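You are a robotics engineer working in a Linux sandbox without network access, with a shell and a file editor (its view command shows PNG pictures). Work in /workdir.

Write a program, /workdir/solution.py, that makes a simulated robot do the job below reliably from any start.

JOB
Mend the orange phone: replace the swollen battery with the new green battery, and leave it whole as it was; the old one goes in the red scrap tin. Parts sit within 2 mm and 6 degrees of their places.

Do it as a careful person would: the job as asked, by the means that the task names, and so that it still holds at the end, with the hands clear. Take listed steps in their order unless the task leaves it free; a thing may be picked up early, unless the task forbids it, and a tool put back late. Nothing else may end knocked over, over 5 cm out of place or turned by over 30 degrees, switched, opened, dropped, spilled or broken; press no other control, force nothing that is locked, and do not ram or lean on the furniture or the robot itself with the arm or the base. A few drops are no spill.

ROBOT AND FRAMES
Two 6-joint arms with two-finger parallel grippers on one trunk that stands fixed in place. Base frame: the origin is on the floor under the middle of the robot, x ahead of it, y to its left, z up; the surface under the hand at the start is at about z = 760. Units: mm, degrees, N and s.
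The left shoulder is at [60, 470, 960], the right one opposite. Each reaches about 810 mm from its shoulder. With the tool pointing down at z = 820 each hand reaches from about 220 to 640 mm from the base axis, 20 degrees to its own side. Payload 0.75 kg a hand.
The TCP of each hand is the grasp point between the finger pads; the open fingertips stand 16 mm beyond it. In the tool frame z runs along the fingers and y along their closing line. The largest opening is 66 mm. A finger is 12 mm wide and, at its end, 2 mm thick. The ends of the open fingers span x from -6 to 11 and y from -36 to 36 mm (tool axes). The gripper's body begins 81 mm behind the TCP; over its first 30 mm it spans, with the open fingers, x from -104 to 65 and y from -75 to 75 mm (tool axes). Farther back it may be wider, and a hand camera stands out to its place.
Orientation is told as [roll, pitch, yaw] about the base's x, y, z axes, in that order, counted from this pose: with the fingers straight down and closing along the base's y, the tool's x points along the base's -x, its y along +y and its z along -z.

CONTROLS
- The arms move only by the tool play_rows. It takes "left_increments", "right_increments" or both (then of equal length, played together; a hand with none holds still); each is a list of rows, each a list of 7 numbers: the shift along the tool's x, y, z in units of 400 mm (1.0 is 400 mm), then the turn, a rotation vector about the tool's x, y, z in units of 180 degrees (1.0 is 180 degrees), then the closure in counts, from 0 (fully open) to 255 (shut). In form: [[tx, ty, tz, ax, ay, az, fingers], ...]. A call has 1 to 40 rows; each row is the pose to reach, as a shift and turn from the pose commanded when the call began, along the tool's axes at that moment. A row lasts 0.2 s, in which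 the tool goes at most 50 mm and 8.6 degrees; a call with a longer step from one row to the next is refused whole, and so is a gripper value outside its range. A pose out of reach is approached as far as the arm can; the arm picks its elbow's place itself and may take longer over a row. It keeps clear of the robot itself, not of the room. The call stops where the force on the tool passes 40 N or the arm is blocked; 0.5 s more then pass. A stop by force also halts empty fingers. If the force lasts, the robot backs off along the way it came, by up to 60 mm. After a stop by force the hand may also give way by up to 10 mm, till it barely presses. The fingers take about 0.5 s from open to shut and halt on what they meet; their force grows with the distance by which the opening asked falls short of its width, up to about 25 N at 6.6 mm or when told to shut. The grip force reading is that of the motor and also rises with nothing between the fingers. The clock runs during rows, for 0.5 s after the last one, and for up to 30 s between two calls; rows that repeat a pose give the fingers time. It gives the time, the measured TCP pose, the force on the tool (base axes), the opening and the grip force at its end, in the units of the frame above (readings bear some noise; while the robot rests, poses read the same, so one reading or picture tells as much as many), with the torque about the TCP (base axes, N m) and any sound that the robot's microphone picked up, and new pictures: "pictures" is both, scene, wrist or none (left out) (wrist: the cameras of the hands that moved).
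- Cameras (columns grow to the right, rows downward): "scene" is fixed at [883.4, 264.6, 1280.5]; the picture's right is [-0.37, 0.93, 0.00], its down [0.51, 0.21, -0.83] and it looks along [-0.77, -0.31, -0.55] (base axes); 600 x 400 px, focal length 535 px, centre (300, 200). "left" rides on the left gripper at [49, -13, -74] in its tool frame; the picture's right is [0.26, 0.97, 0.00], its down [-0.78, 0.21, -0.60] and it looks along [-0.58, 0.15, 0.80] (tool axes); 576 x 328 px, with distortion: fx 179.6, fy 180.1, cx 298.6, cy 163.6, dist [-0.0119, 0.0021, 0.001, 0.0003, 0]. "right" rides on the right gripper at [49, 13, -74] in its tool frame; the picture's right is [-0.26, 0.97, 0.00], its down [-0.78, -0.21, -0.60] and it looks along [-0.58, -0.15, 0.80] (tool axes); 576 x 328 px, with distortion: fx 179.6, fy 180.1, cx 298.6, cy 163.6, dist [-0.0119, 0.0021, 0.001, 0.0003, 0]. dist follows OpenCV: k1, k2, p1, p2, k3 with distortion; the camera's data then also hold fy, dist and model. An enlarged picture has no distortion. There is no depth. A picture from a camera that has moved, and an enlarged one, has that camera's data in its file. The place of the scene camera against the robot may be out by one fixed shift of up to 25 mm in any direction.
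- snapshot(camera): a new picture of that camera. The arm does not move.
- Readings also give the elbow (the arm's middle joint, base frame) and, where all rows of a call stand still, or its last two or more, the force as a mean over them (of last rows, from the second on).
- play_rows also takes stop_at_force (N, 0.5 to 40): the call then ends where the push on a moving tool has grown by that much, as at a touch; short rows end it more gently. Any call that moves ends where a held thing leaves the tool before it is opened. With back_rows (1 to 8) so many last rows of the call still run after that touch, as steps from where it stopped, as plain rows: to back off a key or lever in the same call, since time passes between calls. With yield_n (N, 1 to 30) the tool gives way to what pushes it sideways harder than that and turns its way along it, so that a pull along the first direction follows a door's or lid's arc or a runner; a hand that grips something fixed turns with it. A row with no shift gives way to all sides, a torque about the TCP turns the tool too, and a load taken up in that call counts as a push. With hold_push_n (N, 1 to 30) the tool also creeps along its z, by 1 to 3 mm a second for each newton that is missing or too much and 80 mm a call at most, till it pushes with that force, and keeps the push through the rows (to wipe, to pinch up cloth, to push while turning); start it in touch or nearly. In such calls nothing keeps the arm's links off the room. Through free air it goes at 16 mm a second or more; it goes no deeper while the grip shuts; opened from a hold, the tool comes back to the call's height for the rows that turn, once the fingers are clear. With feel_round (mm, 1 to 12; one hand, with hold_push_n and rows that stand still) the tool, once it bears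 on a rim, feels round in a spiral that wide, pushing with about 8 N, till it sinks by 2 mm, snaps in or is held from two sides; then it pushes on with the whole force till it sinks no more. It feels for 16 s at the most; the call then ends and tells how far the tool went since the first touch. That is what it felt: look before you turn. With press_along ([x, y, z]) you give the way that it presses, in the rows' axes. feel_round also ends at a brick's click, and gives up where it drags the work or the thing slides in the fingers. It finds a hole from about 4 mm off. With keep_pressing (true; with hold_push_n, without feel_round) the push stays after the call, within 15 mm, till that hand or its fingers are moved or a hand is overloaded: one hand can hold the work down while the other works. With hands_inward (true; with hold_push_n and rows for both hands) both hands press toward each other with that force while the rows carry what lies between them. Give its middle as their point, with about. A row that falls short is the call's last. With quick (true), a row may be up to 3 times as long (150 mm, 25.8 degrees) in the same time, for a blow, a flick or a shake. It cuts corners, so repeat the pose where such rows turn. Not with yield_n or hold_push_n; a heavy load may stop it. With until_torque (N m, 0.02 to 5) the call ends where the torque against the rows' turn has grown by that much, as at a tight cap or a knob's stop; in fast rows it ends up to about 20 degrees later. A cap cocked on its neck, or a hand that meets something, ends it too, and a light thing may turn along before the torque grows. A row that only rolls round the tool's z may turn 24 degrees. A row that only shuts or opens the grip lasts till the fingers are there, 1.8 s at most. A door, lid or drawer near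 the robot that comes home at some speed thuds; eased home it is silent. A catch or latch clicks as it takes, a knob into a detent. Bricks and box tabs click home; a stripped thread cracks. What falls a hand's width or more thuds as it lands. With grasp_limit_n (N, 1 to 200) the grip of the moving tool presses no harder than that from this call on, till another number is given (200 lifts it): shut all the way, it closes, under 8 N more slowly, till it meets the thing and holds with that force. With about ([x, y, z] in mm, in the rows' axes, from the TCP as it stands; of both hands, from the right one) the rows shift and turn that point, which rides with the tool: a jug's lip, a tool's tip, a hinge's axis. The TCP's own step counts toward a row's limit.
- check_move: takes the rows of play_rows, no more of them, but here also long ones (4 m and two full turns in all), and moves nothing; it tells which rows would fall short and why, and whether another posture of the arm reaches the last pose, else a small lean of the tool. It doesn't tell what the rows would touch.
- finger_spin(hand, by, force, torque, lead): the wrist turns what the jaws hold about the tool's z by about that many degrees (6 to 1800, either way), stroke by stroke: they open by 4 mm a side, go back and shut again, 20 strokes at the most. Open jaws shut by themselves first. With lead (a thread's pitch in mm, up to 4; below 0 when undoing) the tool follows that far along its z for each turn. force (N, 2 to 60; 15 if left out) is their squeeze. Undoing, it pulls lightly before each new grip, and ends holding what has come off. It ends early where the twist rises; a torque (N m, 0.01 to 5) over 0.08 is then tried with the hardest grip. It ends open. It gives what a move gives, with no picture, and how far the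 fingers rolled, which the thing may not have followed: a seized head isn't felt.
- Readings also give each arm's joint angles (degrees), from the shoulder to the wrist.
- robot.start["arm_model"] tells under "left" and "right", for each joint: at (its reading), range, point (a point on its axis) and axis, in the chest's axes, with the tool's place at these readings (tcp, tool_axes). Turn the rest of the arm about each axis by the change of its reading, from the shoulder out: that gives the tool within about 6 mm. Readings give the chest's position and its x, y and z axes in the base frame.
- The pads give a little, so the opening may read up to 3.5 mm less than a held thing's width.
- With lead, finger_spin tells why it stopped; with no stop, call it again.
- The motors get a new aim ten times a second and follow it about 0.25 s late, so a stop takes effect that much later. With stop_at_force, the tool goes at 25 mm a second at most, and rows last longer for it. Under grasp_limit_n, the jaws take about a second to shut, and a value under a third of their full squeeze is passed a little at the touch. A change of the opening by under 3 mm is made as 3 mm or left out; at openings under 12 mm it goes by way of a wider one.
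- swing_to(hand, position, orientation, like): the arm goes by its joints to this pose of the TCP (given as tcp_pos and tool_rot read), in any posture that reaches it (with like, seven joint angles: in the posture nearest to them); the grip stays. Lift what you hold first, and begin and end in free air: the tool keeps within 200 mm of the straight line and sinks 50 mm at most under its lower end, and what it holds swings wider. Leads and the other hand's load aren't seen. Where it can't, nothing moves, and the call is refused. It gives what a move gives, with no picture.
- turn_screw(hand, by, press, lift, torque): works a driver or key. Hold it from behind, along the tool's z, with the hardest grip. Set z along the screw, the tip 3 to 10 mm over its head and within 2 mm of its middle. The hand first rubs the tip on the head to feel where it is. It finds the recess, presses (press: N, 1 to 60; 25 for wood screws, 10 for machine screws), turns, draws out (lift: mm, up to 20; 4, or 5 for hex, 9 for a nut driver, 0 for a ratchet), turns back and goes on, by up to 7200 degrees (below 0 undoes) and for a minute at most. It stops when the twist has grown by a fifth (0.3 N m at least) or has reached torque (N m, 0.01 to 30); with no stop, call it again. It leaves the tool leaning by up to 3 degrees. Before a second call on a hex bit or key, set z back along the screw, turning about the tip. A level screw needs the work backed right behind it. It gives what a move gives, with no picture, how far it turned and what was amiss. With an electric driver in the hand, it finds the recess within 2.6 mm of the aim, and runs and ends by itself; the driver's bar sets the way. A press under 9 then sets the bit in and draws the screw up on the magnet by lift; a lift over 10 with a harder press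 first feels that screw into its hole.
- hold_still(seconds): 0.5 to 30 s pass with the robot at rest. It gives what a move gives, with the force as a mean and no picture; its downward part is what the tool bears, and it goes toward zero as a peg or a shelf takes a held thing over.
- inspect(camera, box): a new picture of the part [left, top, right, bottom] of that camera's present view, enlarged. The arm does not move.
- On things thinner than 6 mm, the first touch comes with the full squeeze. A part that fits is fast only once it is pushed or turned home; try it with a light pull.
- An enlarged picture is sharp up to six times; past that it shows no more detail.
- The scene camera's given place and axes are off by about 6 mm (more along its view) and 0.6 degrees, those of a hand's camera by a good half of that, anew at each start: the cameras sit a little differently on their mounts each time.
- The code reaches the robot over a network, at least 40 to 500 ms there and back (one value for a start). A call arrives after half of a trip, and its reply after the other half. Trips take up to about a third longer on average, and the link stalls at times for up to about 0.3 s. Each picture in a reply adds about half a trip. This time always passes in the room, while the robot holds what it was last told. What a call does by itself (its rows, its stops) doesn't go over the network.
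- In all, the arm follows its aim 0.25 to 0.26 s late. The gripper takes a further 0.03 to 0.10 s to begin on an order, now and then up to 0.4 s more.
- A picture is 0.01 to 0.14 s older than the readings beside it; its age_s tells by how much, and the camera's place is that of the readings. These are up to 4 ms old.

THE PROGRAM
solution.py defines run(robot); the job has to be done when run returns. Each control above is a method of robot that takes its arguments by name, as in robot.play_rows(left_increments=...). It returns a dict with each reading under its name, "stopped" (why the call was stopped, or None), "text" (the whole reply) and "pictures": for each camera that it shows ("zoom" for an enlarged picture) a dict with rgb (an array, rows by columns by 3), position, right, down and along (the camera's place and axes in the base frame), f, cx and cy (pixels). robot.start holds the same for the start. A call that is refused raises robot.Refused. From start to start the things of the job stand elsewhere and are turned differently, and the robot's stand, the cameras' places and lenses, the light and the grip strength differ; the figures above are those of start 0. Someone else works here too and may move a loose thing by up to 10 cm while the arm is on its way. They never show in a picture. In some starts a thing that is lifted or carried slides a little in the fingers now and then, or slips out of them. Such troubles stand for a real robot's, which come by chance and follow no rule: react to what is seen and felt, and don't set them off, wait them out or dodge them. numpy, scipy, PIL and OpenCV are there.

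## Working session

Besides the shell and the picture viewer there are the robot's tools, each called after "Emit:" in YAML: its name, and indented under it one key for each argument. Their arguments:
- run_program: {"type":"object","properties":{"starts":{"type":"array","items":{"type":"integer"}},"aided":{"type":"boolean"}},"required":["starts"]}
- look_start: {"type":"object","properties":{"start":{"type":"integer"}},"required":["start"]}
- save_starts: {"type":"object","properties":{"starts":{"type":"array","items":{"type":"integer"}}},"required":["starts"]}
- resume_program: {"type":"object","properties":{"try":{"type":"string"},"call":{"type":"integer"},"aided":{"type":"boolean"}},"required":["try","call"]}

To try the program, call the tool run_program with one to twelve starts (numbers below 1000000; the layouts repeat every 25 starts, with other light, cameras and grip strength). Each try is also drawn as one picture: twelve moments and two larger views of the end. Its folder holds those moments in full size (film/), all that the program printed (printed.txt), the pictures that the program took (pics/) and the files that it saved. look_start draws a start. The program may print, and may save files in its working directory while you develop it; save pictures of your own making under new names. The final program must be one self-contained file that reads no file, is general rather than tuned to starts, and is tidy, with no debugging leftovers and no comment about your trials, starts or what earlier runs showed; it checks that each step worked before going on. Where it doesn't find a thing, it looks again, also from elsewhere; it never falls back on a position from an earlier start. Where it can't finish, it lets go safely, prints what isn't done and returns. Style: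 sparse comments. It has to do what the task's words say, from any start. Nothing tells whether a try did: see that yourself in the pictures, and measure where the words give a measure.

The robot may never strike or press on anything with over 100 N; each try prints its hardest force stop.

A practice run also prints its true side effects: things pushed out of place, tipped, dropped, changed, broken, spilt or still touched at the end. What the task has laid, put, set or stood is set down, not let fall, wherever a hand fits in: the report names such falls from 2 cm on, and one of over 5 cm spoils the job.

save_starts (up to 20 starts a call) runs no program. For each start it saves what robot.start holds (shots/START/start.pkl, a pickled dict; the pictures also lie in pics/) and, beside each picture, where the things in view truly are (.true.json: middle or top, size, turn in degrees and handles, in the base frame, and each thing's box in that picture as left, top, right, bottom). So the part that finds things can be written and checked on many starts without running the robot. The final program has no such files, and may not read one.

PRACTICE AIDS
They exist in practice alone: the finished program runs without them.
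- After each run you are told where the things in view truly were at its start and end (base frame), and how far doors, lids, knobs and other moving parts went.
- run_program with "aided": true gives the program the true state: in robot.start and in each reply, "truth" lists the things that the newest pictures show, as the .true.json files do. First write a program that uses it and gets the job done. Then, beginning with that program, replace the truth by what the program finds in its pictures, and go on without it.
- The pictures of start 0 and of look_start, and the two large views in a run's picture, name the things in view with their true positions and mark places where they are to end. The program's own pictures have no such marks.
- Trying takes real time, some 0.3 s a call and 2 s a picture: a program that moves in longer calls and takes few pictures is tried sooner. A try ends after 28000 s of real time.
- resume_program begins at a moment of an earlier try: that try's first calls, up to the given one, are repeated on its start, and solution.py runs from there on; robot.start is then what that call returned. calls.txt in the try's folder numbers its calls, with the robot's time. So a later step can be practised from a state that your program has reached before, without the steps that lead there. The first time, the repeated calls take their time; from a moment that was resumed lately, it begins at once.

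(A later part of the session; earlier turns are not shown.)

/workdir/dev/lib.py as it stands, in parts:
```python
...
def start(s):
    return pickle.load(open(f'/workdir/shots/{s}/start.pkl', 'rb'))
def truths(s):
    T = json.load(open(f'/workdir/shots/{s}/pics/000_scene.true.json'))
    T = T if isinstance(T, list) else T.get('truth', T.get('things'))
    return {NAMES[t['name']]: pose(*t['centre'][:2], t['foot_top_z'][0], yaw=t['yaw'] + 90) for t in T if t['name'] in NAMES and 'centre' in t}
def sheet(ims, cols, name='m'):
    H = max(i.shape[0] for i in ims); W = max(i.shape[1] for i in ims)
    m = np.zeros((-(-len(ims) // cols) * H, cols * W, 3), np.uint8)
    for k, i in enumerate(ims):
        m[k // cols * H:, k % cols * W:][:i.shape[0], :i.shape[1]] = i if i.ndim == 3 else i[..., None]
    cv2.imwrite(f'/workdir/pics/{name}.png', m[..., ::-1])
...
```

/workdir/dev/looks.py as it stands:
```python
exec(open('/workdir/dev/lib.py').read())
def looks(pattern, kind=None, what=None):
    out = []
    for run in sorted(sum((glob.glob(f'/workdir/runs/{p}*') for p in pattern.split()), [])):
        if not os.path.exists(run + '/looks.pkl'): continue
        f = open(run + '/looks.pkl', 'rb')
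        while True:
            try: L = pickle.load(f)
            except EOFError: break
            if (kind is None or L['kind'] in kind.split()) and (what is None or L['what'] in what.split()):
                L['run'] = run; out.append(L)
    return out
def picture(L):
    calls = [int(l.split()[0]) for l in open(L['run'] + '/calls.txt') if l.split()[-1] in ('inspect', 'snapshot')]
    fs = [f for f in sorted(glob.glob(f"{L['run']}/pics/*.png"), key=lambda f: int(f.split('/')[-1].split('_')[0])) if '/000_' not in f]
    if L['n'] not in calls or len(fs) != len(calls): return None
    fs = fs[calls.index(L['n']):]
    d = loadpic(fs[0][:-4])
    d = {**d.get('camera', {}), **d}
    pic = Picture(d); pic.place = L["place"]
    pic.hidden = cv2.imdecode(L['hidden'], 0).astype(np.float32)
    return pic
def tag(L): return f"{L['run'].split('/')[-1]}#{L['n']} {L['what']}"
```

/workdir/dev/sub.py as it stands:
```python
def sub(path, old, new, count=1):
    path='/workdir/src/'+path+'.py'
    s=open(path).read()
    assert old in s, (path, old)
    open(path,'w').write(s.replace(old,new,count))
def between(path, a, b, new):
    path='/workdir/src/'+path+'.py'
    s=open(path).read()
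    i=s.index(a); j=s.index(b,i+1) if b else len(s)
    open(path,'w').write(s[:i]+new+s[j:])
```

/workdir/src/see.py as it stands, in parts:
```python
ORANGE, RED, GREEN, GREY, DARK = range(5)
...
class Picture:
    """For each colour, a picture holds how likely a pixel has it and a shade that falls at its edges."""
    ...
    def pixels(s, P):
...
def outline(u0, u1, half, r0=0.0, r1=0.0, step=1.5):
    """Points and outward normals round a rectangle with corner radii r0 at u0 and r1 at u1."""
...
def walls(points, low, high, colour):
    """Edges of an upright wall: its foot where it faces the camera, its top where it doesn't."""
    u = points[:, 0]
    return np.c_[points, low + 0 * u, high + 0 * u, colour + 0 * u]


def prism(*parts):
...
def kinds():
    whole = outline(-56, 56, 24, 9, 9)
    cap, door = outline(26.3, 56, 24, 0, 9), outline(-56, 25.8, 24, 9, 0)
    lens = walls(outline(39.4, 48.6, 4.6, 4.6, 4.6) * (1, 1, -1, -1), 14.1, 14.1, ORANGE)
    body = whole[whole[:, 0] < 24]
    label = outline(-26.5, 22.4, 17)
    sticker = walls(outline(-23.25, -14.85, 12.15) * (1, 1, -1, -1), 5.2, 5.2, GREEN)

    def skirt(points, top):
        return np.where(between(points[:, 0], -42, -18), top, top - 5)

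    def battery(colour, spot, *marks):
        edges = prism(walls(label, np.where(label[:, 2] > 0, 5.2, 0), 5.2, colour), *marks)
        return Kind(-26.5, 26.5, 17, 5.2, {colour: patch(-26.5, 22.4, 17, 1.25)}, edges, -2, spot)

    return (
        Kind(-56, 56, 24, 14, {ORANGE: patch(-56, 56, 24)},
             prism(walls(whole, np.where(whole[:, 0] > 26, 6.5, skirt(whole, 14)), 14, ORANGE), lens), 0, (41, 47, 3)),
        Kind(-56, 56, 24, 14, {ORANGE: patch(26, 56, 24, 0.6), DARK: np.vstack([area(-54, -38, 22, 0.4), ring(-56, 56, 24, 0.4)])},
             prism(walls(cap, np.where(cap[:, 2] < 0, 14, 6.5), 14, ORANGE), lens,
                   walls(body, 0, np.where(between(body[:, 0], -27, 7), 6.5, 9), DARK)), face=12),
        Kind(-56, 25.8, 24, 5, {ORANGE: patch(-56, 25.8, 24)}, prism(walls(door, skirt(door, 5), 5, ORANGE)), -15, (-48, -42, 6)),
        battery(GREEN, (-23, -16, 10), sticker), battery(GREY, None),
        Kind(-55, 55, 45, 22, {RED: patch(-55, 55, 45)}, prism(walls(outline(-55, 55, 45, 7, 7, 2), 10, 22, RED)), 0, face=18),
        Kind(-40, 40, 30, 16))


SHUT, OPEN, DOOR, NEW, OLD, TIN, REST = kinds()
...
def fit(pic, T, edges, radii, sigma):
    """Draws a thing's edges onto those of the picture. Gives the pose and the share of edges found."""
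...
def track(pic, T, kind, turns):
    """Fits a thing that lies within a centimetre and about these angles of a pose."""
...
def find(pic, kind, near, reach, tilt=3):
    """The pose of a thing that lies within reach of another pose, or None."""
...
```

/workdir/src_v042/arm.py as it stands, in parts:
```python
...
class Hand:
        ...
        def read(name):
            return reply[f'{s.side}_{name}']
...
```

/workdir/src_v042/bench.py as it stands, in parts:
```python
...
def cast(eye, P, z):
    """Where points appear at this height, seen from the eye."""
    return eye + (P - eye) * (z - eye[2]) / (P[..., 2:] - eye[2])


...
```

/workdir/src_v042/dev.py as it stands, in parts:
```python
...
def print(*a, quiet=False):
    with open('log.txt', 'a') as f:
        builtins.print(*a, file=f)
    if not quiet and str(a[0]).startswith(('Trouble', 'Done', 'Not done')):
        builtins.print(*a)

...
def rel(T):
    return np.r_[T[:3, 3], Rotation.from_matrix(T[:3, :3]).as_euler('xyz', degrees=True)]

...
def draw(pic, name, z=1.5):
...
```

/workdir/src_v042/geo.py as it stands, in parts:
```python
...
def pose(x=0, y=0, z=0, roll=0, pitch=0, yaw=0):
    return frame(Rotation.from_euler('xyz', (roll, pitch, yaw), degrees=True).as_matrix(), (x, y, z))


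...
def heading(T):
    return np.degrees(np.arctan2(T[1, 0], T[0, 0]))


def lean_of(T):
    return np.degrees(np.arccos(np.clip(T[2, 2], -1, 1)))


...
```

View /workdir/pics/m.png

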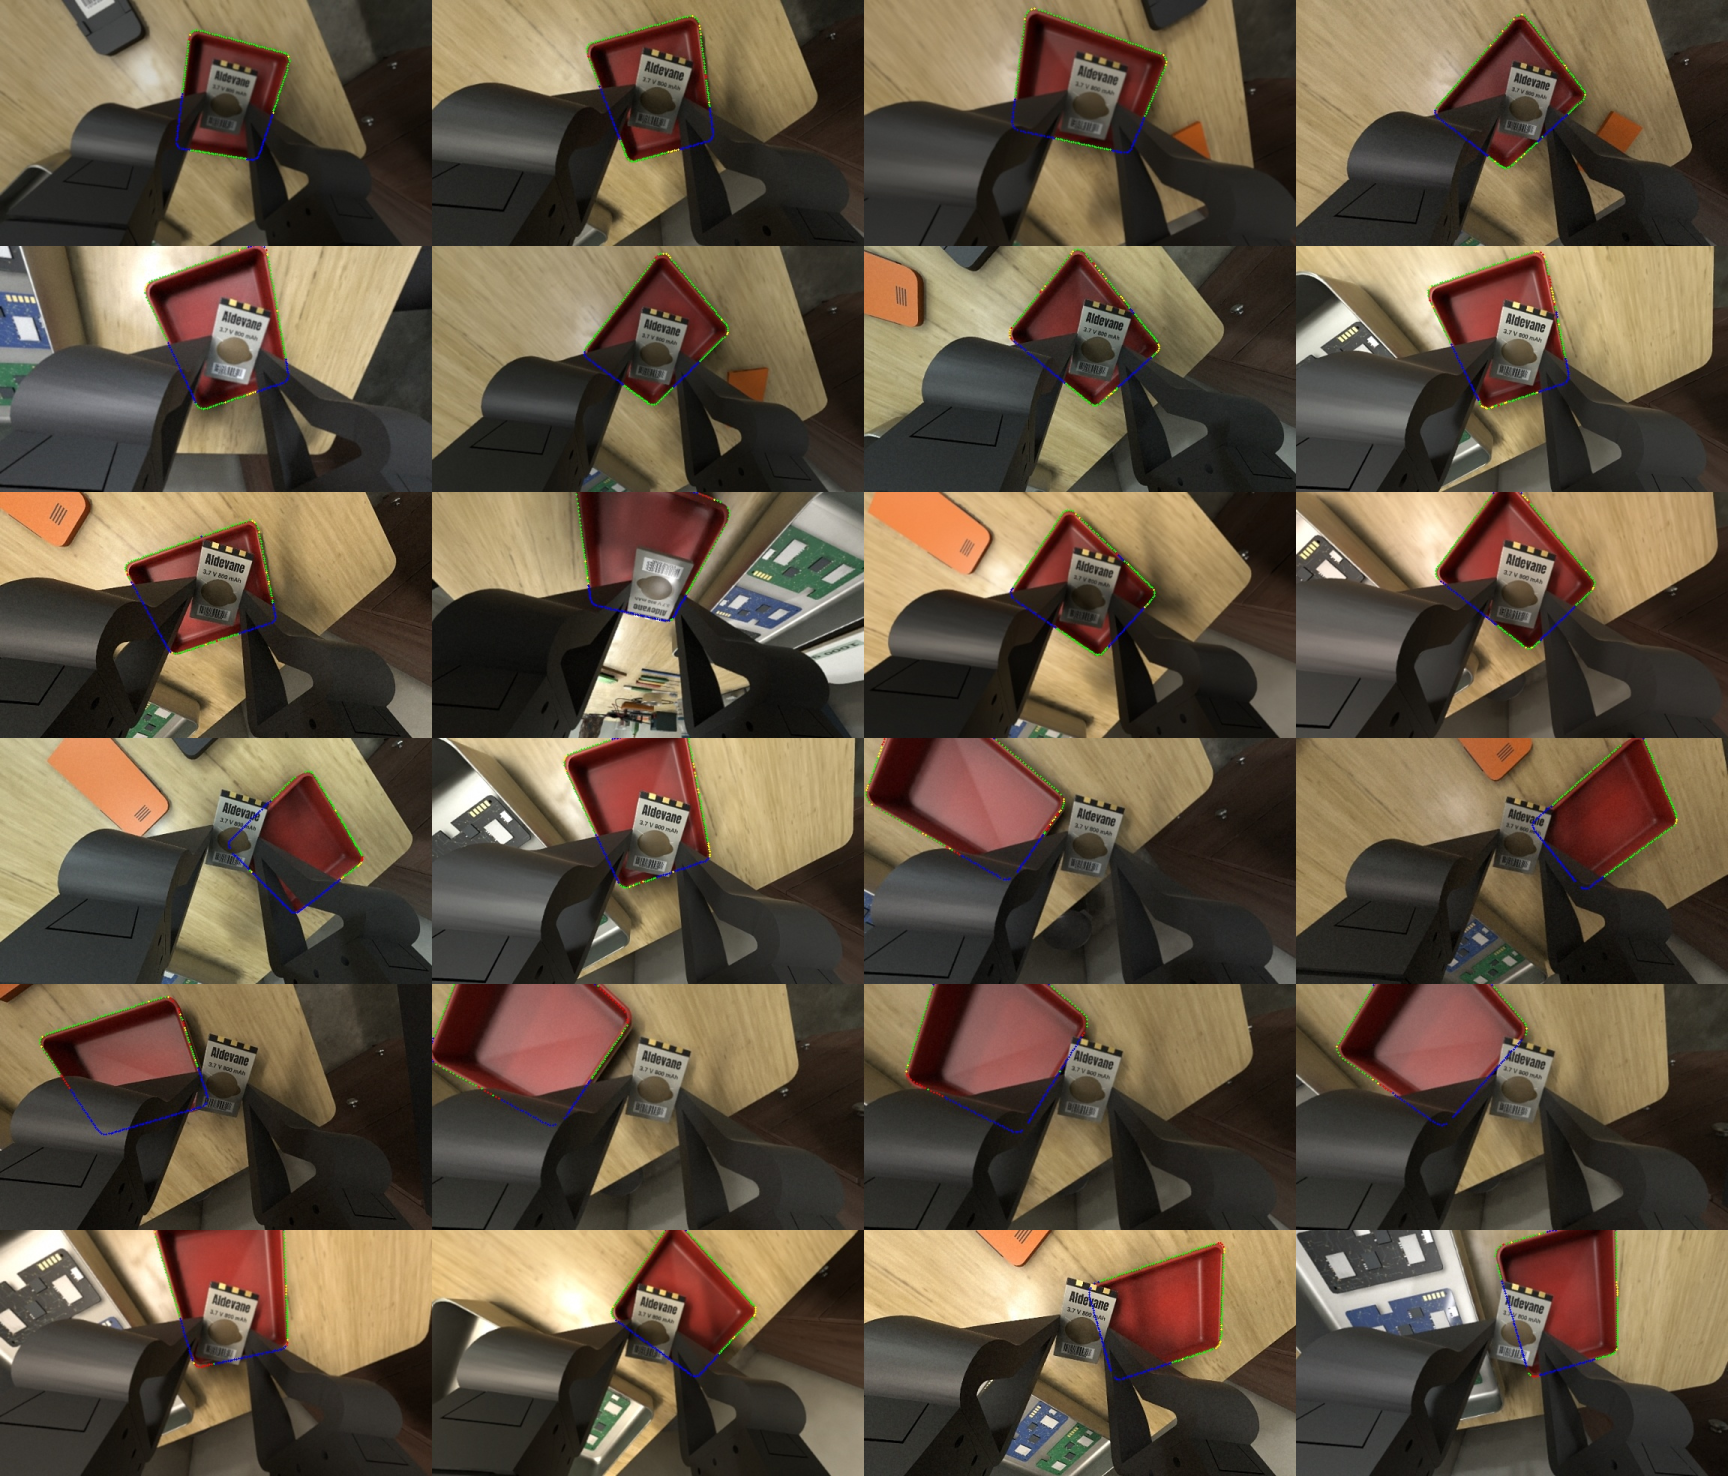

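```bash
cd /workdir && cat > /tmp/e3.py <<'EOF'
exec(open('/workdir/dev/sub.py').read())
sub('see', "prism(walls(outline(-55, 55, 45, 7, 7, 2), 10, 22, RED))", "prism(walls(outline(-54.2, 54.2, 44.2, 7.5, 7.5, 2), 10, 22, RED))")
EOF
python3 /tmp/e3.py
cat > /tmp/t3.py <<'EOF'
import os; os.environ['SRC']='geo see dev'
exec(open('/workdir/dev/looks.py').read())
from builtins import print
import time
Ls=looks('036 037 041 042','OLD DOOR NEW','zoom wide')
for A,B in zip(Ls,Ls[1:]):
    if A['what']=='wide' and B['what']=='zoom' and B['n']==A['n']+1 and A['T'] is not None:
        p=picture(B)
        if p is None: continue
        k=globals()[B['kind']]
        T1,s1=track(p,A['T'],k,(2,2,20)); T2,s2=track(p,A['T'],k,(15,15,20))
        if s1<0.9 or abs(s1-s2)>0.03 or lean_of(T2)>4:
            print(tag(B),B['kind'],rel(T1),round(s1,2),'|',rel(T2),round(s2,2))
EOF
python3 /tmp/t3.py
cat > /tmp/t4.py <<'EOF'
import os; os.environ['SRC']='geo see dev'
exec(open('/workdir/dev/lib.py').read())
from builtins import print
for k in range(45):
    st=start(k); tr=truths(k); p=Picture(st['pictures']['scene'])
    T=find(p,TIN,pose(420,60,760),330)
    P=find(p,SHUT,pose(420,60,760),330)
    c=lambda T: cast(p.place[:3,3],T[:3,3],760)
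    print(k, None if T is None else (c(T)-tr['tin'][:3,3]-(c(P)-tr['phone'][:3,3]))[:2], None if T is None else round((heading(T)-heading(tr['tin'])+90)%180-90,1), (find(p,TIN,pose(420,60,760),330),p.found)[1][:2])
EOF
python3 /tmp/t4.py
```

```text
036_start2#153 zoom NEW [326.1  40.9 771.9  -0.1   1.2 -19.7] 0.57 | [326.8  40.6 771.4  -0.8  -3.6 -19.4] 0.72
036_start3#148 zoom NEW [409.7 -49.3 773.6   1.3  -0.   15.8] 0.93 | [409.7 -49.2 773.6   2.9   0.9  15.9] 0.97
037_start16#144 zoom NEW [443.4 -76.2 771.2   0.9  -0.5  10.1] 0.91 | [443.2 -76.  771.3   3.7   0.9  10.3] 0.95
037_start16#180 zoom NEW [ 543.3 -179.7  753.    -0.2    1.6    7.1] 0.84 | [ 543.8 -179.4  753.8    2.1   -1.5    7.9] 0.87
037_start16#212 zoom NEW [523.5 -95.  755.    0.3   0.9 -89. ] 0.85 | [523.5 -94.9 755.1   0.3   1.2 -89. ] 0.85
037_start16#260 zoom DOOR [503.1  68.  760.3   0.1  -0.3  90.5] 0.85 | [503.1  68.  760.4  -0.2  -0.3  90.5] 0.85
037_start23#174 zoom NEW [390.1 -47.5 756.9  -0.1   1.2 -89.4] 0.85 | [390.1 -47.5 756.9   0.    1.2 -89.4] 0.85
037_start23#178 zoom NEW [394.1 -54.7 755.   -0.2  -0.6 -91.6] 0.87 | [394.1 -54.7 755.   -0.9  -0.9 -91.7] 0.84
037_start23#213 zoom NEW [ 388.1  -36.6  756.2   -0.4    0.2 -100.3] 0.85 | [ 388.1  -36.6  756.2   -0.5    0.3 -100.3] 0.85
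037_start23#218 zoom NEW [ 388.4  -36.4  756.6   -0.4   -0.1 -100.3] 0.97 | [ 388.4  -36.4  756.6   -0.6   -0.2 -100.3] 0.91
037_start23#250 zoom NEW [ 392.3  -37.9  757.3   -0.6   -0.3 -103.9] 0.93 | [ 392.3  -37.9  757.3   -0.7   -0.4 -103.9] 0.89
037_start23#258 zoom NEW [ 392.2  -37.7  756.8   -0.6   -0.1 -103.8] 0.97 | [ 392.2  -37.7  756.9   -0.6   -0.2 -103.8] 0.91
037_start4#163 zoom NEW [405.5 -64.1 765.7   0.5   0.6  12.5] 0.83 | [405.4 -63.8 766.9   5.6   1.3  12.6] 0.9
037_start6#93 zoom DOOR [450.2  69.6 760.1   0.4   0.8  90.5] 0.85 | [450.2  69.6 760.1   0.1   0.9  90.5] 0.85
037_start6#150 zoom NEW [ 442.   -83.9  768.1   -0.3   -0.8 -169.6] 0.53 | [ 442.   -83.7  768.9   -5.7    0.3 -169.3] 0.49
037_start6#157 zoom NEW [447.5 -83.3 768.    0.2   2.2   9.7] 0.84 | [447.3 -83.1 768.7   4.8   3.4   9.5] 0.81
037_start6#162 zoom NEW [ 442.   -84.8  767.8   -0.6    0.2 -171.5] 0.64 | [ 442.   -84.5  767.3   -4.8    1.4 -170.1] 0.64
037_start6#170 zoom NEW [447.3 -84.6 766.    1.6  -0.1   8.2] 0.9 | [447.3 -84.4 766.    3.3  -0.3   8.8] 0.9
037_start6#179 zoom NEW [ 442.5  -84.1  767.    -0.2   -0.7 -170.6] 0.58 | [ 442.7  -83.7  768.2   -4.5    1.9 -170.3] 0.67
037_start6#187 zoom NEW [447.5 -83.1 768.3   0.2   2.1   9.5] 0.87 | [447.4 -83.1 768.   -0.2   3.7   9.5] 0.81
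037_start6#192 zoom NEW [ 442.   -84.7  768.4   -0.7   -0.  -171.8] 0.61 | [ 442.4  -84.5  767.1   -4.5    1.5 -170.3] 0.65
037_start6#200 zoom NEW [447.5 -84.7 765.5   0.7   0.    8.4] 0.87 | [447.1 -84.5 766.5   3.6  -0.2   8.7] 0.99
037_start6#209 zoom NEW [ 442.4  -84.2  767.4   -0.3   -1.1 -170.4] 0.53 | [ 442.4  -83.8  768.7   -5.1    0.4 -170. ] 0.6
037_start6#217 zoom NEW [447.5 -83.2 768.2   0.1   2.1   9.6] 0.84 | [447.4 -83.2 767.9   0.4   3.7   9.6] 0.8
037_start6#222 zoom NEW [ 441.9  -84.9  767.8   -0.6    0.3 -171.6] 0.62 | [ 442.2  -84.9  766.6   -1.7    2.4 -171.3] 0.62
037_start6#230 zoom NEW [447.4 -84.4 765.3   1.   -0.5   8.5] 0.85 | [447.  -84.2 766.6   3.7  -0.    9. ] 0.94
037_start6#239 zoom NEW [ 442.6  -84.2  767.1   -0.4   -0.6 -170.7] 0.56 | [ 442.7  -83.9  768.5   -4.2    1.3 -170.4] 0.64
037_start6#247 zoom NEW [447.4 -83.1 768.1   0.2   2.2   9.7] 0.85 | [447.2 -83.1 767.9   0.7   4.    9.4] 0.8
037_start7#137 zoom OLD [ 340.8 -133.5  756.4    0.7    0.1   18.3] 0.79 | [ 340.8 -133.5  756.3    1.3   -0.1   18.3] 0.8
037_start7#166 zoom OLD [450.5  37.2 754.5   0.2   1.7 -93.8] 1.0 | [450.5  37.3 754.6  -0.8   2.1 -93.9] 0.94
037_start7#208 zoom NEW [464.5 -96.5 773.   -0.2   0.2 -20.7] 0.8 | [464.5 -96.5 772.9  -0.1   0.1 -20.7] 0.79
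037_start7#241 zoom NEW [ 340.6 -132.8  751.3   -0.4   -0.3   14.6] 0.49 | [ 340.6 -132.8  751.4   -0.6   -0.1   14.6] 0.51
037_start7#246 zoom NEW [ 340.5 -129.9  755.7    0.1   -1.    14.6] 0.69 | [ 340.7 -129.9  755.2   -0.1   -1.9   14.5] 0.65
037_start7#273 zoom NEW [ 340.9 -130.9  754.8    0.1   -1.5   16.3] 0.6 | [ 341.2 -130.9  754.3   -0.1   -2.    16.2] 0.58
037_start7#281 zoom NEW [ 340.2 -131.3  756.5    0.7   -0.9   16.5] 0.8 | [ 340.2 -131.3  756.3    0.7   -1.4   16.6] 0.78
037_start7#299 zoom NEW [ 342.7 -134.1  755.8    0.1   -1.    16.6] 0.78 | [ 343.1 -134.   754.9   -0.2   -2.3   16.4] 0.69
037_start7#451 zoom DOOR [365.  -29.8 763.3   1.8   4.7  17.7] 1.0 | [365.  -29.8 763.1   2.8   5.1  17.7] 1.0
037_start7#456 zoom DOOR [366.4 -29.9 762.3   2.    4.5  17.8] 1.0 | [366.4 -29.9 762.    3.    4.9  17.9] 1.0
037_start7#496 zoom DOOR [306.1  62.9 795.2  -0.5  -1.3  16.7] 0.42 | [306.2  63.  795.2  -1.   -4.2  17.7] 0.42
037_start7#504 zoom DOOR [308.5  59.8 792.3  -0.5  -0.7  17. ] 0.43 | [307.8  60.6 796.9  -1.2  -4.6  17.8] 0.43
037_start7#509 zoom DOOR [306.6  62.8 794.5  -0.4  -1.1  16.7] 0.41 | [306.8  62.6 793.7  -0.9  -4.2  17.7] 0.43
037_start8#168 zoom NEW [442.2 -51.3 772.8   0.3  -2.   23.8] 0.88 | [442.1 -51.3 773.    1.4  -2.4  23.8] 0.87
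037_start8#226 zoom NEW [327.8 -99.7 759.7   1.2   0.1 -33.6] 0.76 | [327.9 -99.9 759.3   2.   -0.4 -33.5] 0.74
041_start23#187 zoom NEW [400.9 -99.1 756.4  -0.1   0.9 -90.1] 0.85 | [400.9 -99.1 756.5  -0.    1.  -90.1] 0.85
041_start4#165 zoom NEW [405.8 -63.9 767.    0.3   0.4  12.4] 0.81 | [405.7 -63.6 768.    5.8   1.   12.5] 0.9
041_start6#93 zoom DOOR [450.6  37.6 769.8   0.   -0.  -89.4] 0.86 | [450.6  37.6 769.8   0.1  -0.2 -89.4] 0.86
042_start10#145 zoom OLD [ 453.4  210.7  767.9    0.5    0.1 -166.7] 0.74 | [ 453.5  210.6  767.9    1.9    0.5 -166.7] 0.74
042_start11#161 zoom NEW [439.4 -96.4 778.6   0.3   0.6  -6.9] 0.96 | [439.4 -96.4 778.8   0.6   1.   -6.9] 0.9
042_start11#247 zoom NEW [300.8 -20.9 766.2   0.3   0.1 -84.3] 0.85 | [300.8 -20.9 766.2   0.2   0.1 -84.3] 0.85
042_start11#284 zoom NEW [331.7  80.  766.   -0.2  -0.2 -21.5] 0.92 | [331.8  80.  765.7  -0.2  -0.6 -21.6] 0.87
042_start11#322 zoom NEW [339.  -21.1 766.    0.6  -2.4  57.2] 0.88 | [339.1 -21.1 765.9   0.7  -2.5  57.2] 0.87
042_start11#393 zoom NEW [344.9 -31.6 767.3   0.1  -1.9  28.8] 0.85 | [345.3 -31.4 766.5   0.8  -3.7  28.9] 0.81
042_start11#421 zoom NEW [322.3  44.2 767.5   0.6  -0.8  24.2] 0.81 | [322.3  44.2 767.4   1.6  -0.8  24.2] 0.75
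042_start13#175 zoom NEW [458.4 -51.1 771.    0.7  -0.5  15.5] 0.77 | [458.6 -50.9 772.1   3.1  -3.9  15.5] 0.97
042_start15#166 zoom NEW [299.9  13.5 771.2   0.    1.2 -18.4] 0.83 | [299.7  13.1 771.   -4.1   3.  -18.8] 0.88
042_start6#149 zoom NEW [446.6 -83.1 767.5   0.3   1.   10.3] 0.83 | [446.4 -83.3 766.5   3.2   3.8   9.7] 0.81
042_start7#236 zoom DOOR [507.5   2.2 757.1  -0.3   0.6 -92.9] 0.79 | [507.5   1.6 756.2   2.8   2.6 -91.9] 0.9Traceback (most recent call last):
  File "/tmp/t4.py", line 9, in <module>
    print(k, None if T is None else (c(T)-tr['tin'][:3,3]-(c(P)-tr['phone'][:3,3]))[:2], None if T is None else round((heading(T)-heading(tr['tin'])+90)%180-90,1), (find(p,TIN,pose(420,60,760),330),p.found)[1][:2])
                                     ~^^^
  File "/tmp/t4.py", line 8, in <lambda>
    c=lambda T: cast(p.place[:3,3],T[:3,3],760)
                ^^^^
NameError: name 'cast' is not defined
```

```bash
cd /workdir && sed -i "s/'geo see dev'/'geo see arm bench dev'/" /tmp/t4.py && python3 /tmp/t4.py | awk '{printf "%s ; ", $0} NR%2==0{print ""}'; for r in runs/036* runs/037* runs/04[12]*; do sed -n '/== put the swollen/,/== fit the new/p' $r/log.txt | grep -E "lowered|zoom old" | tail -2 | cut -c1-75 | tr '\n' ' '; echo; done
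```

```text
0 [1.2 2. ] 89.5 [[0.84, 0.83], [0.78, 0.83]] ; 1 [-0.2 -0.7] -89.4 [[0.86, 1.0]] ; 
2 [1.5 1.4] -89.8 [[0.85, 0.97]] ; 3 [2.9 2. ] 89.7 [[0.97, 0.76]] ; 
4 [4.8 1.9] -89.6 [[0.71, 0.98], [0.86, 0.71]] ; 5 [ 3.4 -1.2] -89.6 [[0.95, 0.78]] ; 
6 [-1.7  1.7] -89.5 [[0.94, 0.71]] ; 7 [2.5 3.3] 89.5 [[0.86, 0.89], [0.69, 0.9]] ; 
8 [0.8 1.6] -89.2 [[0.92, 0.99], [0.9, 0.99]] ; 9 [0.4 2.1] 89.4 [[0.92, 0.76]] ; 
10 [1.1 3.3] -88.9 [[0.94, 0.86], [0.65, 0.59]] ; 11 [-1.5 -0.2] -88.6 [[0.87, 0.8], [0.63, 0.62]] ; 
12 [2.8 2.7] 89.4 [[0.9, 0.77]] ; 13 [ 3.7 -1.1] 89.6 [[0.92, 0.56]] ; 
14 [3.6 5.8] 89.6 [[0.78, 0.51], [0.64, 0.47]] ; 15 [-5.4 -2.9] -89.4 [[0.84, 0.88], [0.82, 0.89]] ; 
16 [2.1 3. ] 89.8 [[0.92, 0.7]] ; 17 [1.6 3.2] 89.7 [[0.85, 0.71], [0.63, 0.49]] ; 
18 [ 8.  -3.3] 87.9 [[0.55, 0.74], [0.71, 0.55]] ; 19 [0.7 1.9] -90.0 [[0.95, 0.98], [0.68, 0.99]] ; 
20 [ 3.3 -0.1] -88.9 [[0.94, 0.93], [0.6, 0.5]] ; 21 [-1.8  2.3] -89.6 [[0.94, 0.54], [0.88, 0.54]] ; 
22 [-0.3  1.8] -88.7 [[0.95, 0.83]] ; 23 [0.1 2.4] 89.7 [[0.75, 0.74], [0.7, 0.74]] ; 
24 [-3.3  6.9] -89.4 [[0.81, 0.5]] ; 25 [3.4 0.9] -89.6 [[0.73, 0.99], [0.77, 0.7]] ; 
26 [ 1.8 -0.7] -89.8 [[0.94, 0.74]] ; 27 [0.9 2.5] -89.7 [[0.9, 1.0]] ; 
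28 [ 1.6 -2.6] -89.5 [[0.93, 0.79], [0.59, 0.53]] ; 29 [ 2.1 -0. ] 90.0 [[0.84, 0.84], [0.76, 0.92]] ; 
30 [3.1 4.8] -89.5 [[0.92, 0.99], [0.62, 0.49]] ; 31 [-0.1  0.1] 89.7 [[0.93, 0.53]] ; 
32 [3.1 0.6] -89.9 [[0.74, 0.76], [0.64, 0.76]] ; 33 [ 2.3 -0.4] -89.7 [[0.92, 0.98], [0.89, 0.98]] ; 
34 [2.  1.1] 89.7 [[0.92, 0.89]] ; 35 [-0.1  3.6] -89.5 [[0.91, 0.77]] ; 
36 [-3.7  3.3] -89.7 [[0.93, 0.73]] ; 37 [-1.5  2.1] -89.5 [[0.77, 0.77], [0.59, 0.75]] ; 
38 [-0.1  4.1] -89.9 [[0.85, 0.78]] ; 39 [1.2 3.6] -89.3 [[0.9, 0.98], [0.69, 0.96]] ; 
40 [-1.1  2.6] -90.0 [[0.91, 0.71], [0.83, 0.71]] ; 41 [ 1.7 -0.4] 87.2 [[0.91, 0.92]] ; 
42 [1.2 1.4] -89.3 [[0.91, 0.98]] ; 43 [ 2.3 -0.8] 89.2 [[0.9, 0.76], [0.57, 0.54]] ; 
44 [ 2.2 -0.7] 89.7 [[0.92, 0.99], [0.66, 0.99]] ;    left lowered 5 [-1. 0.6 12.3 -0. 0.3 0.1] F [-3.6 2.6 6.5]    #138 left zoom old at [ 413.6 180. 763.6 -0.4 -0. -169.8] tip [ -2. 2.5  
   left lowered 6 [ 0.3 0.9 11.5 0.1 -0.1 -0.4] F [-2.7 1.5 8.3]    #148 left zoom old at [ 390.9 323.3 762.9 -0.2 -0.2 -175.4] tip [ -1.7 1 
   left lowered 5 [ 0.5 0.3 11.4 -0. -0.1 0.2] F [-4.5 3.7 6.2]    #143 left zoom old at [ 450.4 127.8 762.1 -0.3 1.4 -134.8] tip [ -1.3 0. 
   left lowered 6 [-0.4 0.7 7.1 0.1 0.3 -0.2] F [-3.8 3.5 6.8]    #162 left zoom old at [ 410. 127.2 759.4 -0.2 0.6 -170.5] tip [ -2.5 2.3 
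   left lowered 5 [ 2.2 -0.4 12. 0. -0.2 0.2] F [-0.4 -0.2 8.1]    #139 left zoom old at [ 520.5 204.1 763.1 -0.9 1.9 -119.6] tip [ -2.9 1. 
   left lowered 5 [ 0.1 -0. 11.7 -0.1 0.1 0.2] F [-3.8 2.3 7. ]    #159 left zoom old at [ 394.8 124.2 763.4 -0.4 0.1 -170.1] tip [ -3.2 1. 
   left lowered 7 [ 0.9 -1.2 11.7 -0. -0.3 -0. ] F [-2.3 1.7 9.1]    #146 left zoom old at [ 458. 223.5 762.9 0.7 0.6 -155.2] tip [ -2.3 1.3  
   left lowered 6 [-1.8 0.4 7.1 0.3 0.5 -0.2] F [-3.7 1.8 6.8]    #158 left zoom old at [ 466.4 201.1 758.6 0.5 0.5 -160.1] tip [ -3. 0.1  
   left lowered 5 [-0.6 0.4 8.4 -0.1 0.2 -0. ] F [-4.6 4.2 6.1]    #145 left zoom old at [ 415.3 206.9 760.4 1. -0.3 -175.3] tip [ -2.2 1.1 
   left lowered 9 [ 1.7 -0.4 8.4 0. -0.3 0.1] F [-0.3 1.1 4.8]    #203 left zoom old at [467.7 216.3 758. -0.1 2.5 -55.2] tip [ -0.3 1. 58 
   left lowered 8 [ 1. -1.5 4.5 -0.1 -0.3 0.2] F [ 1.3 -1.7 9.1]    #163 left zoom old at [389.6 185.1 756.4 -0.8 1.6 179.9] tip [ -2. 0.8 6 
   left lowered 8 [ 0.2 -0.4 8.6 0.1 -0.1 0.1] F [1.3 0.3 7.7]    #151 left zoom old at [ 403. 298.8 759.9 -0.5 0.8 -165. ] tip [ -3.9 1.7 
   left lowered 4 [ 0.2 -0.3 11.6 -0.1 -0. -0.2] F [-2.1 1. 6.3]    #156 left zoom old at [ 452.7 230.7 763. 0.1 0.3 -155.4] tip [ -2.2 1.1  
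   left lowered 5 [ 0.6 -0.3 7.2 -0.1 -0. -0.2] F [-2.4 1.4 6.6]    #160 left zoom old at [ 467. 198.9 758.8 0.5 0.4 -155.3] tip [ -2.7 2.1  


   left lowered 2 [ 0.8 -0.5 22. -0.1 -0.3 -0.1] F [-2.4 1.6 8.9]    #145 left zoom old at [ 453.4 210.7 767.9 0.5 0.1 -166.7] tip [ -2.9 -0. 
   left lowered 4 [-0.9 0.4 10.9 -0. 0.4 0. ] F [-1.9 1.8 7.6]    #156 left zoom old at [ 378.9 189.3 761.9 -0.4 -0.7 -179.8] tip [ -1.9 2 
   left lowered 2 [ 0.3 0.9 14. 0.1 0.3 0.4] F [-2.2 3.4 11. ]    #151 left zoom old at [ 417.7 190.3 765. -0.5 0.7 -164.4] tip [ -3.6 0.7 
   left lowered 4 [ 0.2 -0.6 13.4 -0.2 -0. 0.2] F [-2.2 0.1 7.7]    #170 left zoom old at [ 468.6 188.9 764.5 0.8 0.4 -120.3] tip [ -3.5 2.1 
   left lowered 7 [ 1.1 0.1 12.7 -0.2 -0.4 0. ] F [ 1.8 0.7 12.5]    #153 left zoom old at [ 459.4 215.5 764.1 0.3 0.1 -159.9] tip [ -2. 2.2  
   left lowered 5 [ 1.1 0.1 7.5 0.1 -0.2 0.2] F [-1.6 0.6 7. ]    #161 left zoom old at [ 390.2 304.8 758.4 0.1 0.3 -175.3] tip [ -4.9 0.2 
   left lowered 5 [-0.9 0.4 8.2 0. 0.2 -0.3] F [-5.6 4.3 9.5]    #144 left zoom old at [408.4 211.1 760.3 0.2 -0.3 179.4] tip [ -1.8 1.2  
   left lowered 5 [-0.5 -0.5 11.5 -0.2 -0.1 0. ] F [-4.7 2.8 8. ]    #163 left zoom old at [ 459.7 219.7 760.9 -0.6 -0.5 -145. ] tip [ -3.4 2 
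```

```bash
cd /workdir && cat > /tmp/t5.py <<'EOF'
import os; os.environ['SRC']='geo see arm bench dev'
exec(open('/workdir/dev/lib.py').read())
from builtins import print
D=[]
for k in range(45):
    p=Picture(start(k)['pictures']['scene']); D.append((p,find(p,TIN,pose(420,60,760),330)))
for low in (0,2,4,6,8,10):
    E=prism(walls(outline(-54.2, 54.2, 44.2, 7.5, 7.5, 2), low, 22, RED))
    R=[fit(p,T,E,(6,4,3,3),(20,20,10,3,3,10)) for p,T in D]
    sh=[r[1] for r in R]
    print(low,np.round([np.mean(sh),np.min(sh)],2).tolist(),np.mean([r[0][2,3] for r in R]).round(1))
E=prism(walls(outline(-54.2, 54.2, 44.2, 7.5, 7.5, 2), 3, 22, RED))
ims=[]
for p,T in D[:20]:
    A,_=fit(p,T,E,(6,4,3,3),(20,20,10,3,3,10)); draw(p,'/tmp/o',3); i=cv2.imread('/tmp/o.jpg')
    c=(p.pixels(A[:3,3])*3).astype(int); i=np.pad(i,((200,200),(200,200),(0,0)))
    ims.append(i[c[1]+30:c[1]+330,c[0]+50:c[0]+350][...,::-1])
sheet(ims,5)
EOF
python3 /tmp/t5.py
```

```text
0 [0.75, 0.49] 759.5
2 [0.85, 0.51] 758.1
4 [0.88, 0.53] 758.6
6 [0.88, 0.53] 760.0
8 [0.83, 0.51] 760.8
10 [0.83, 0.51] 761.9
```

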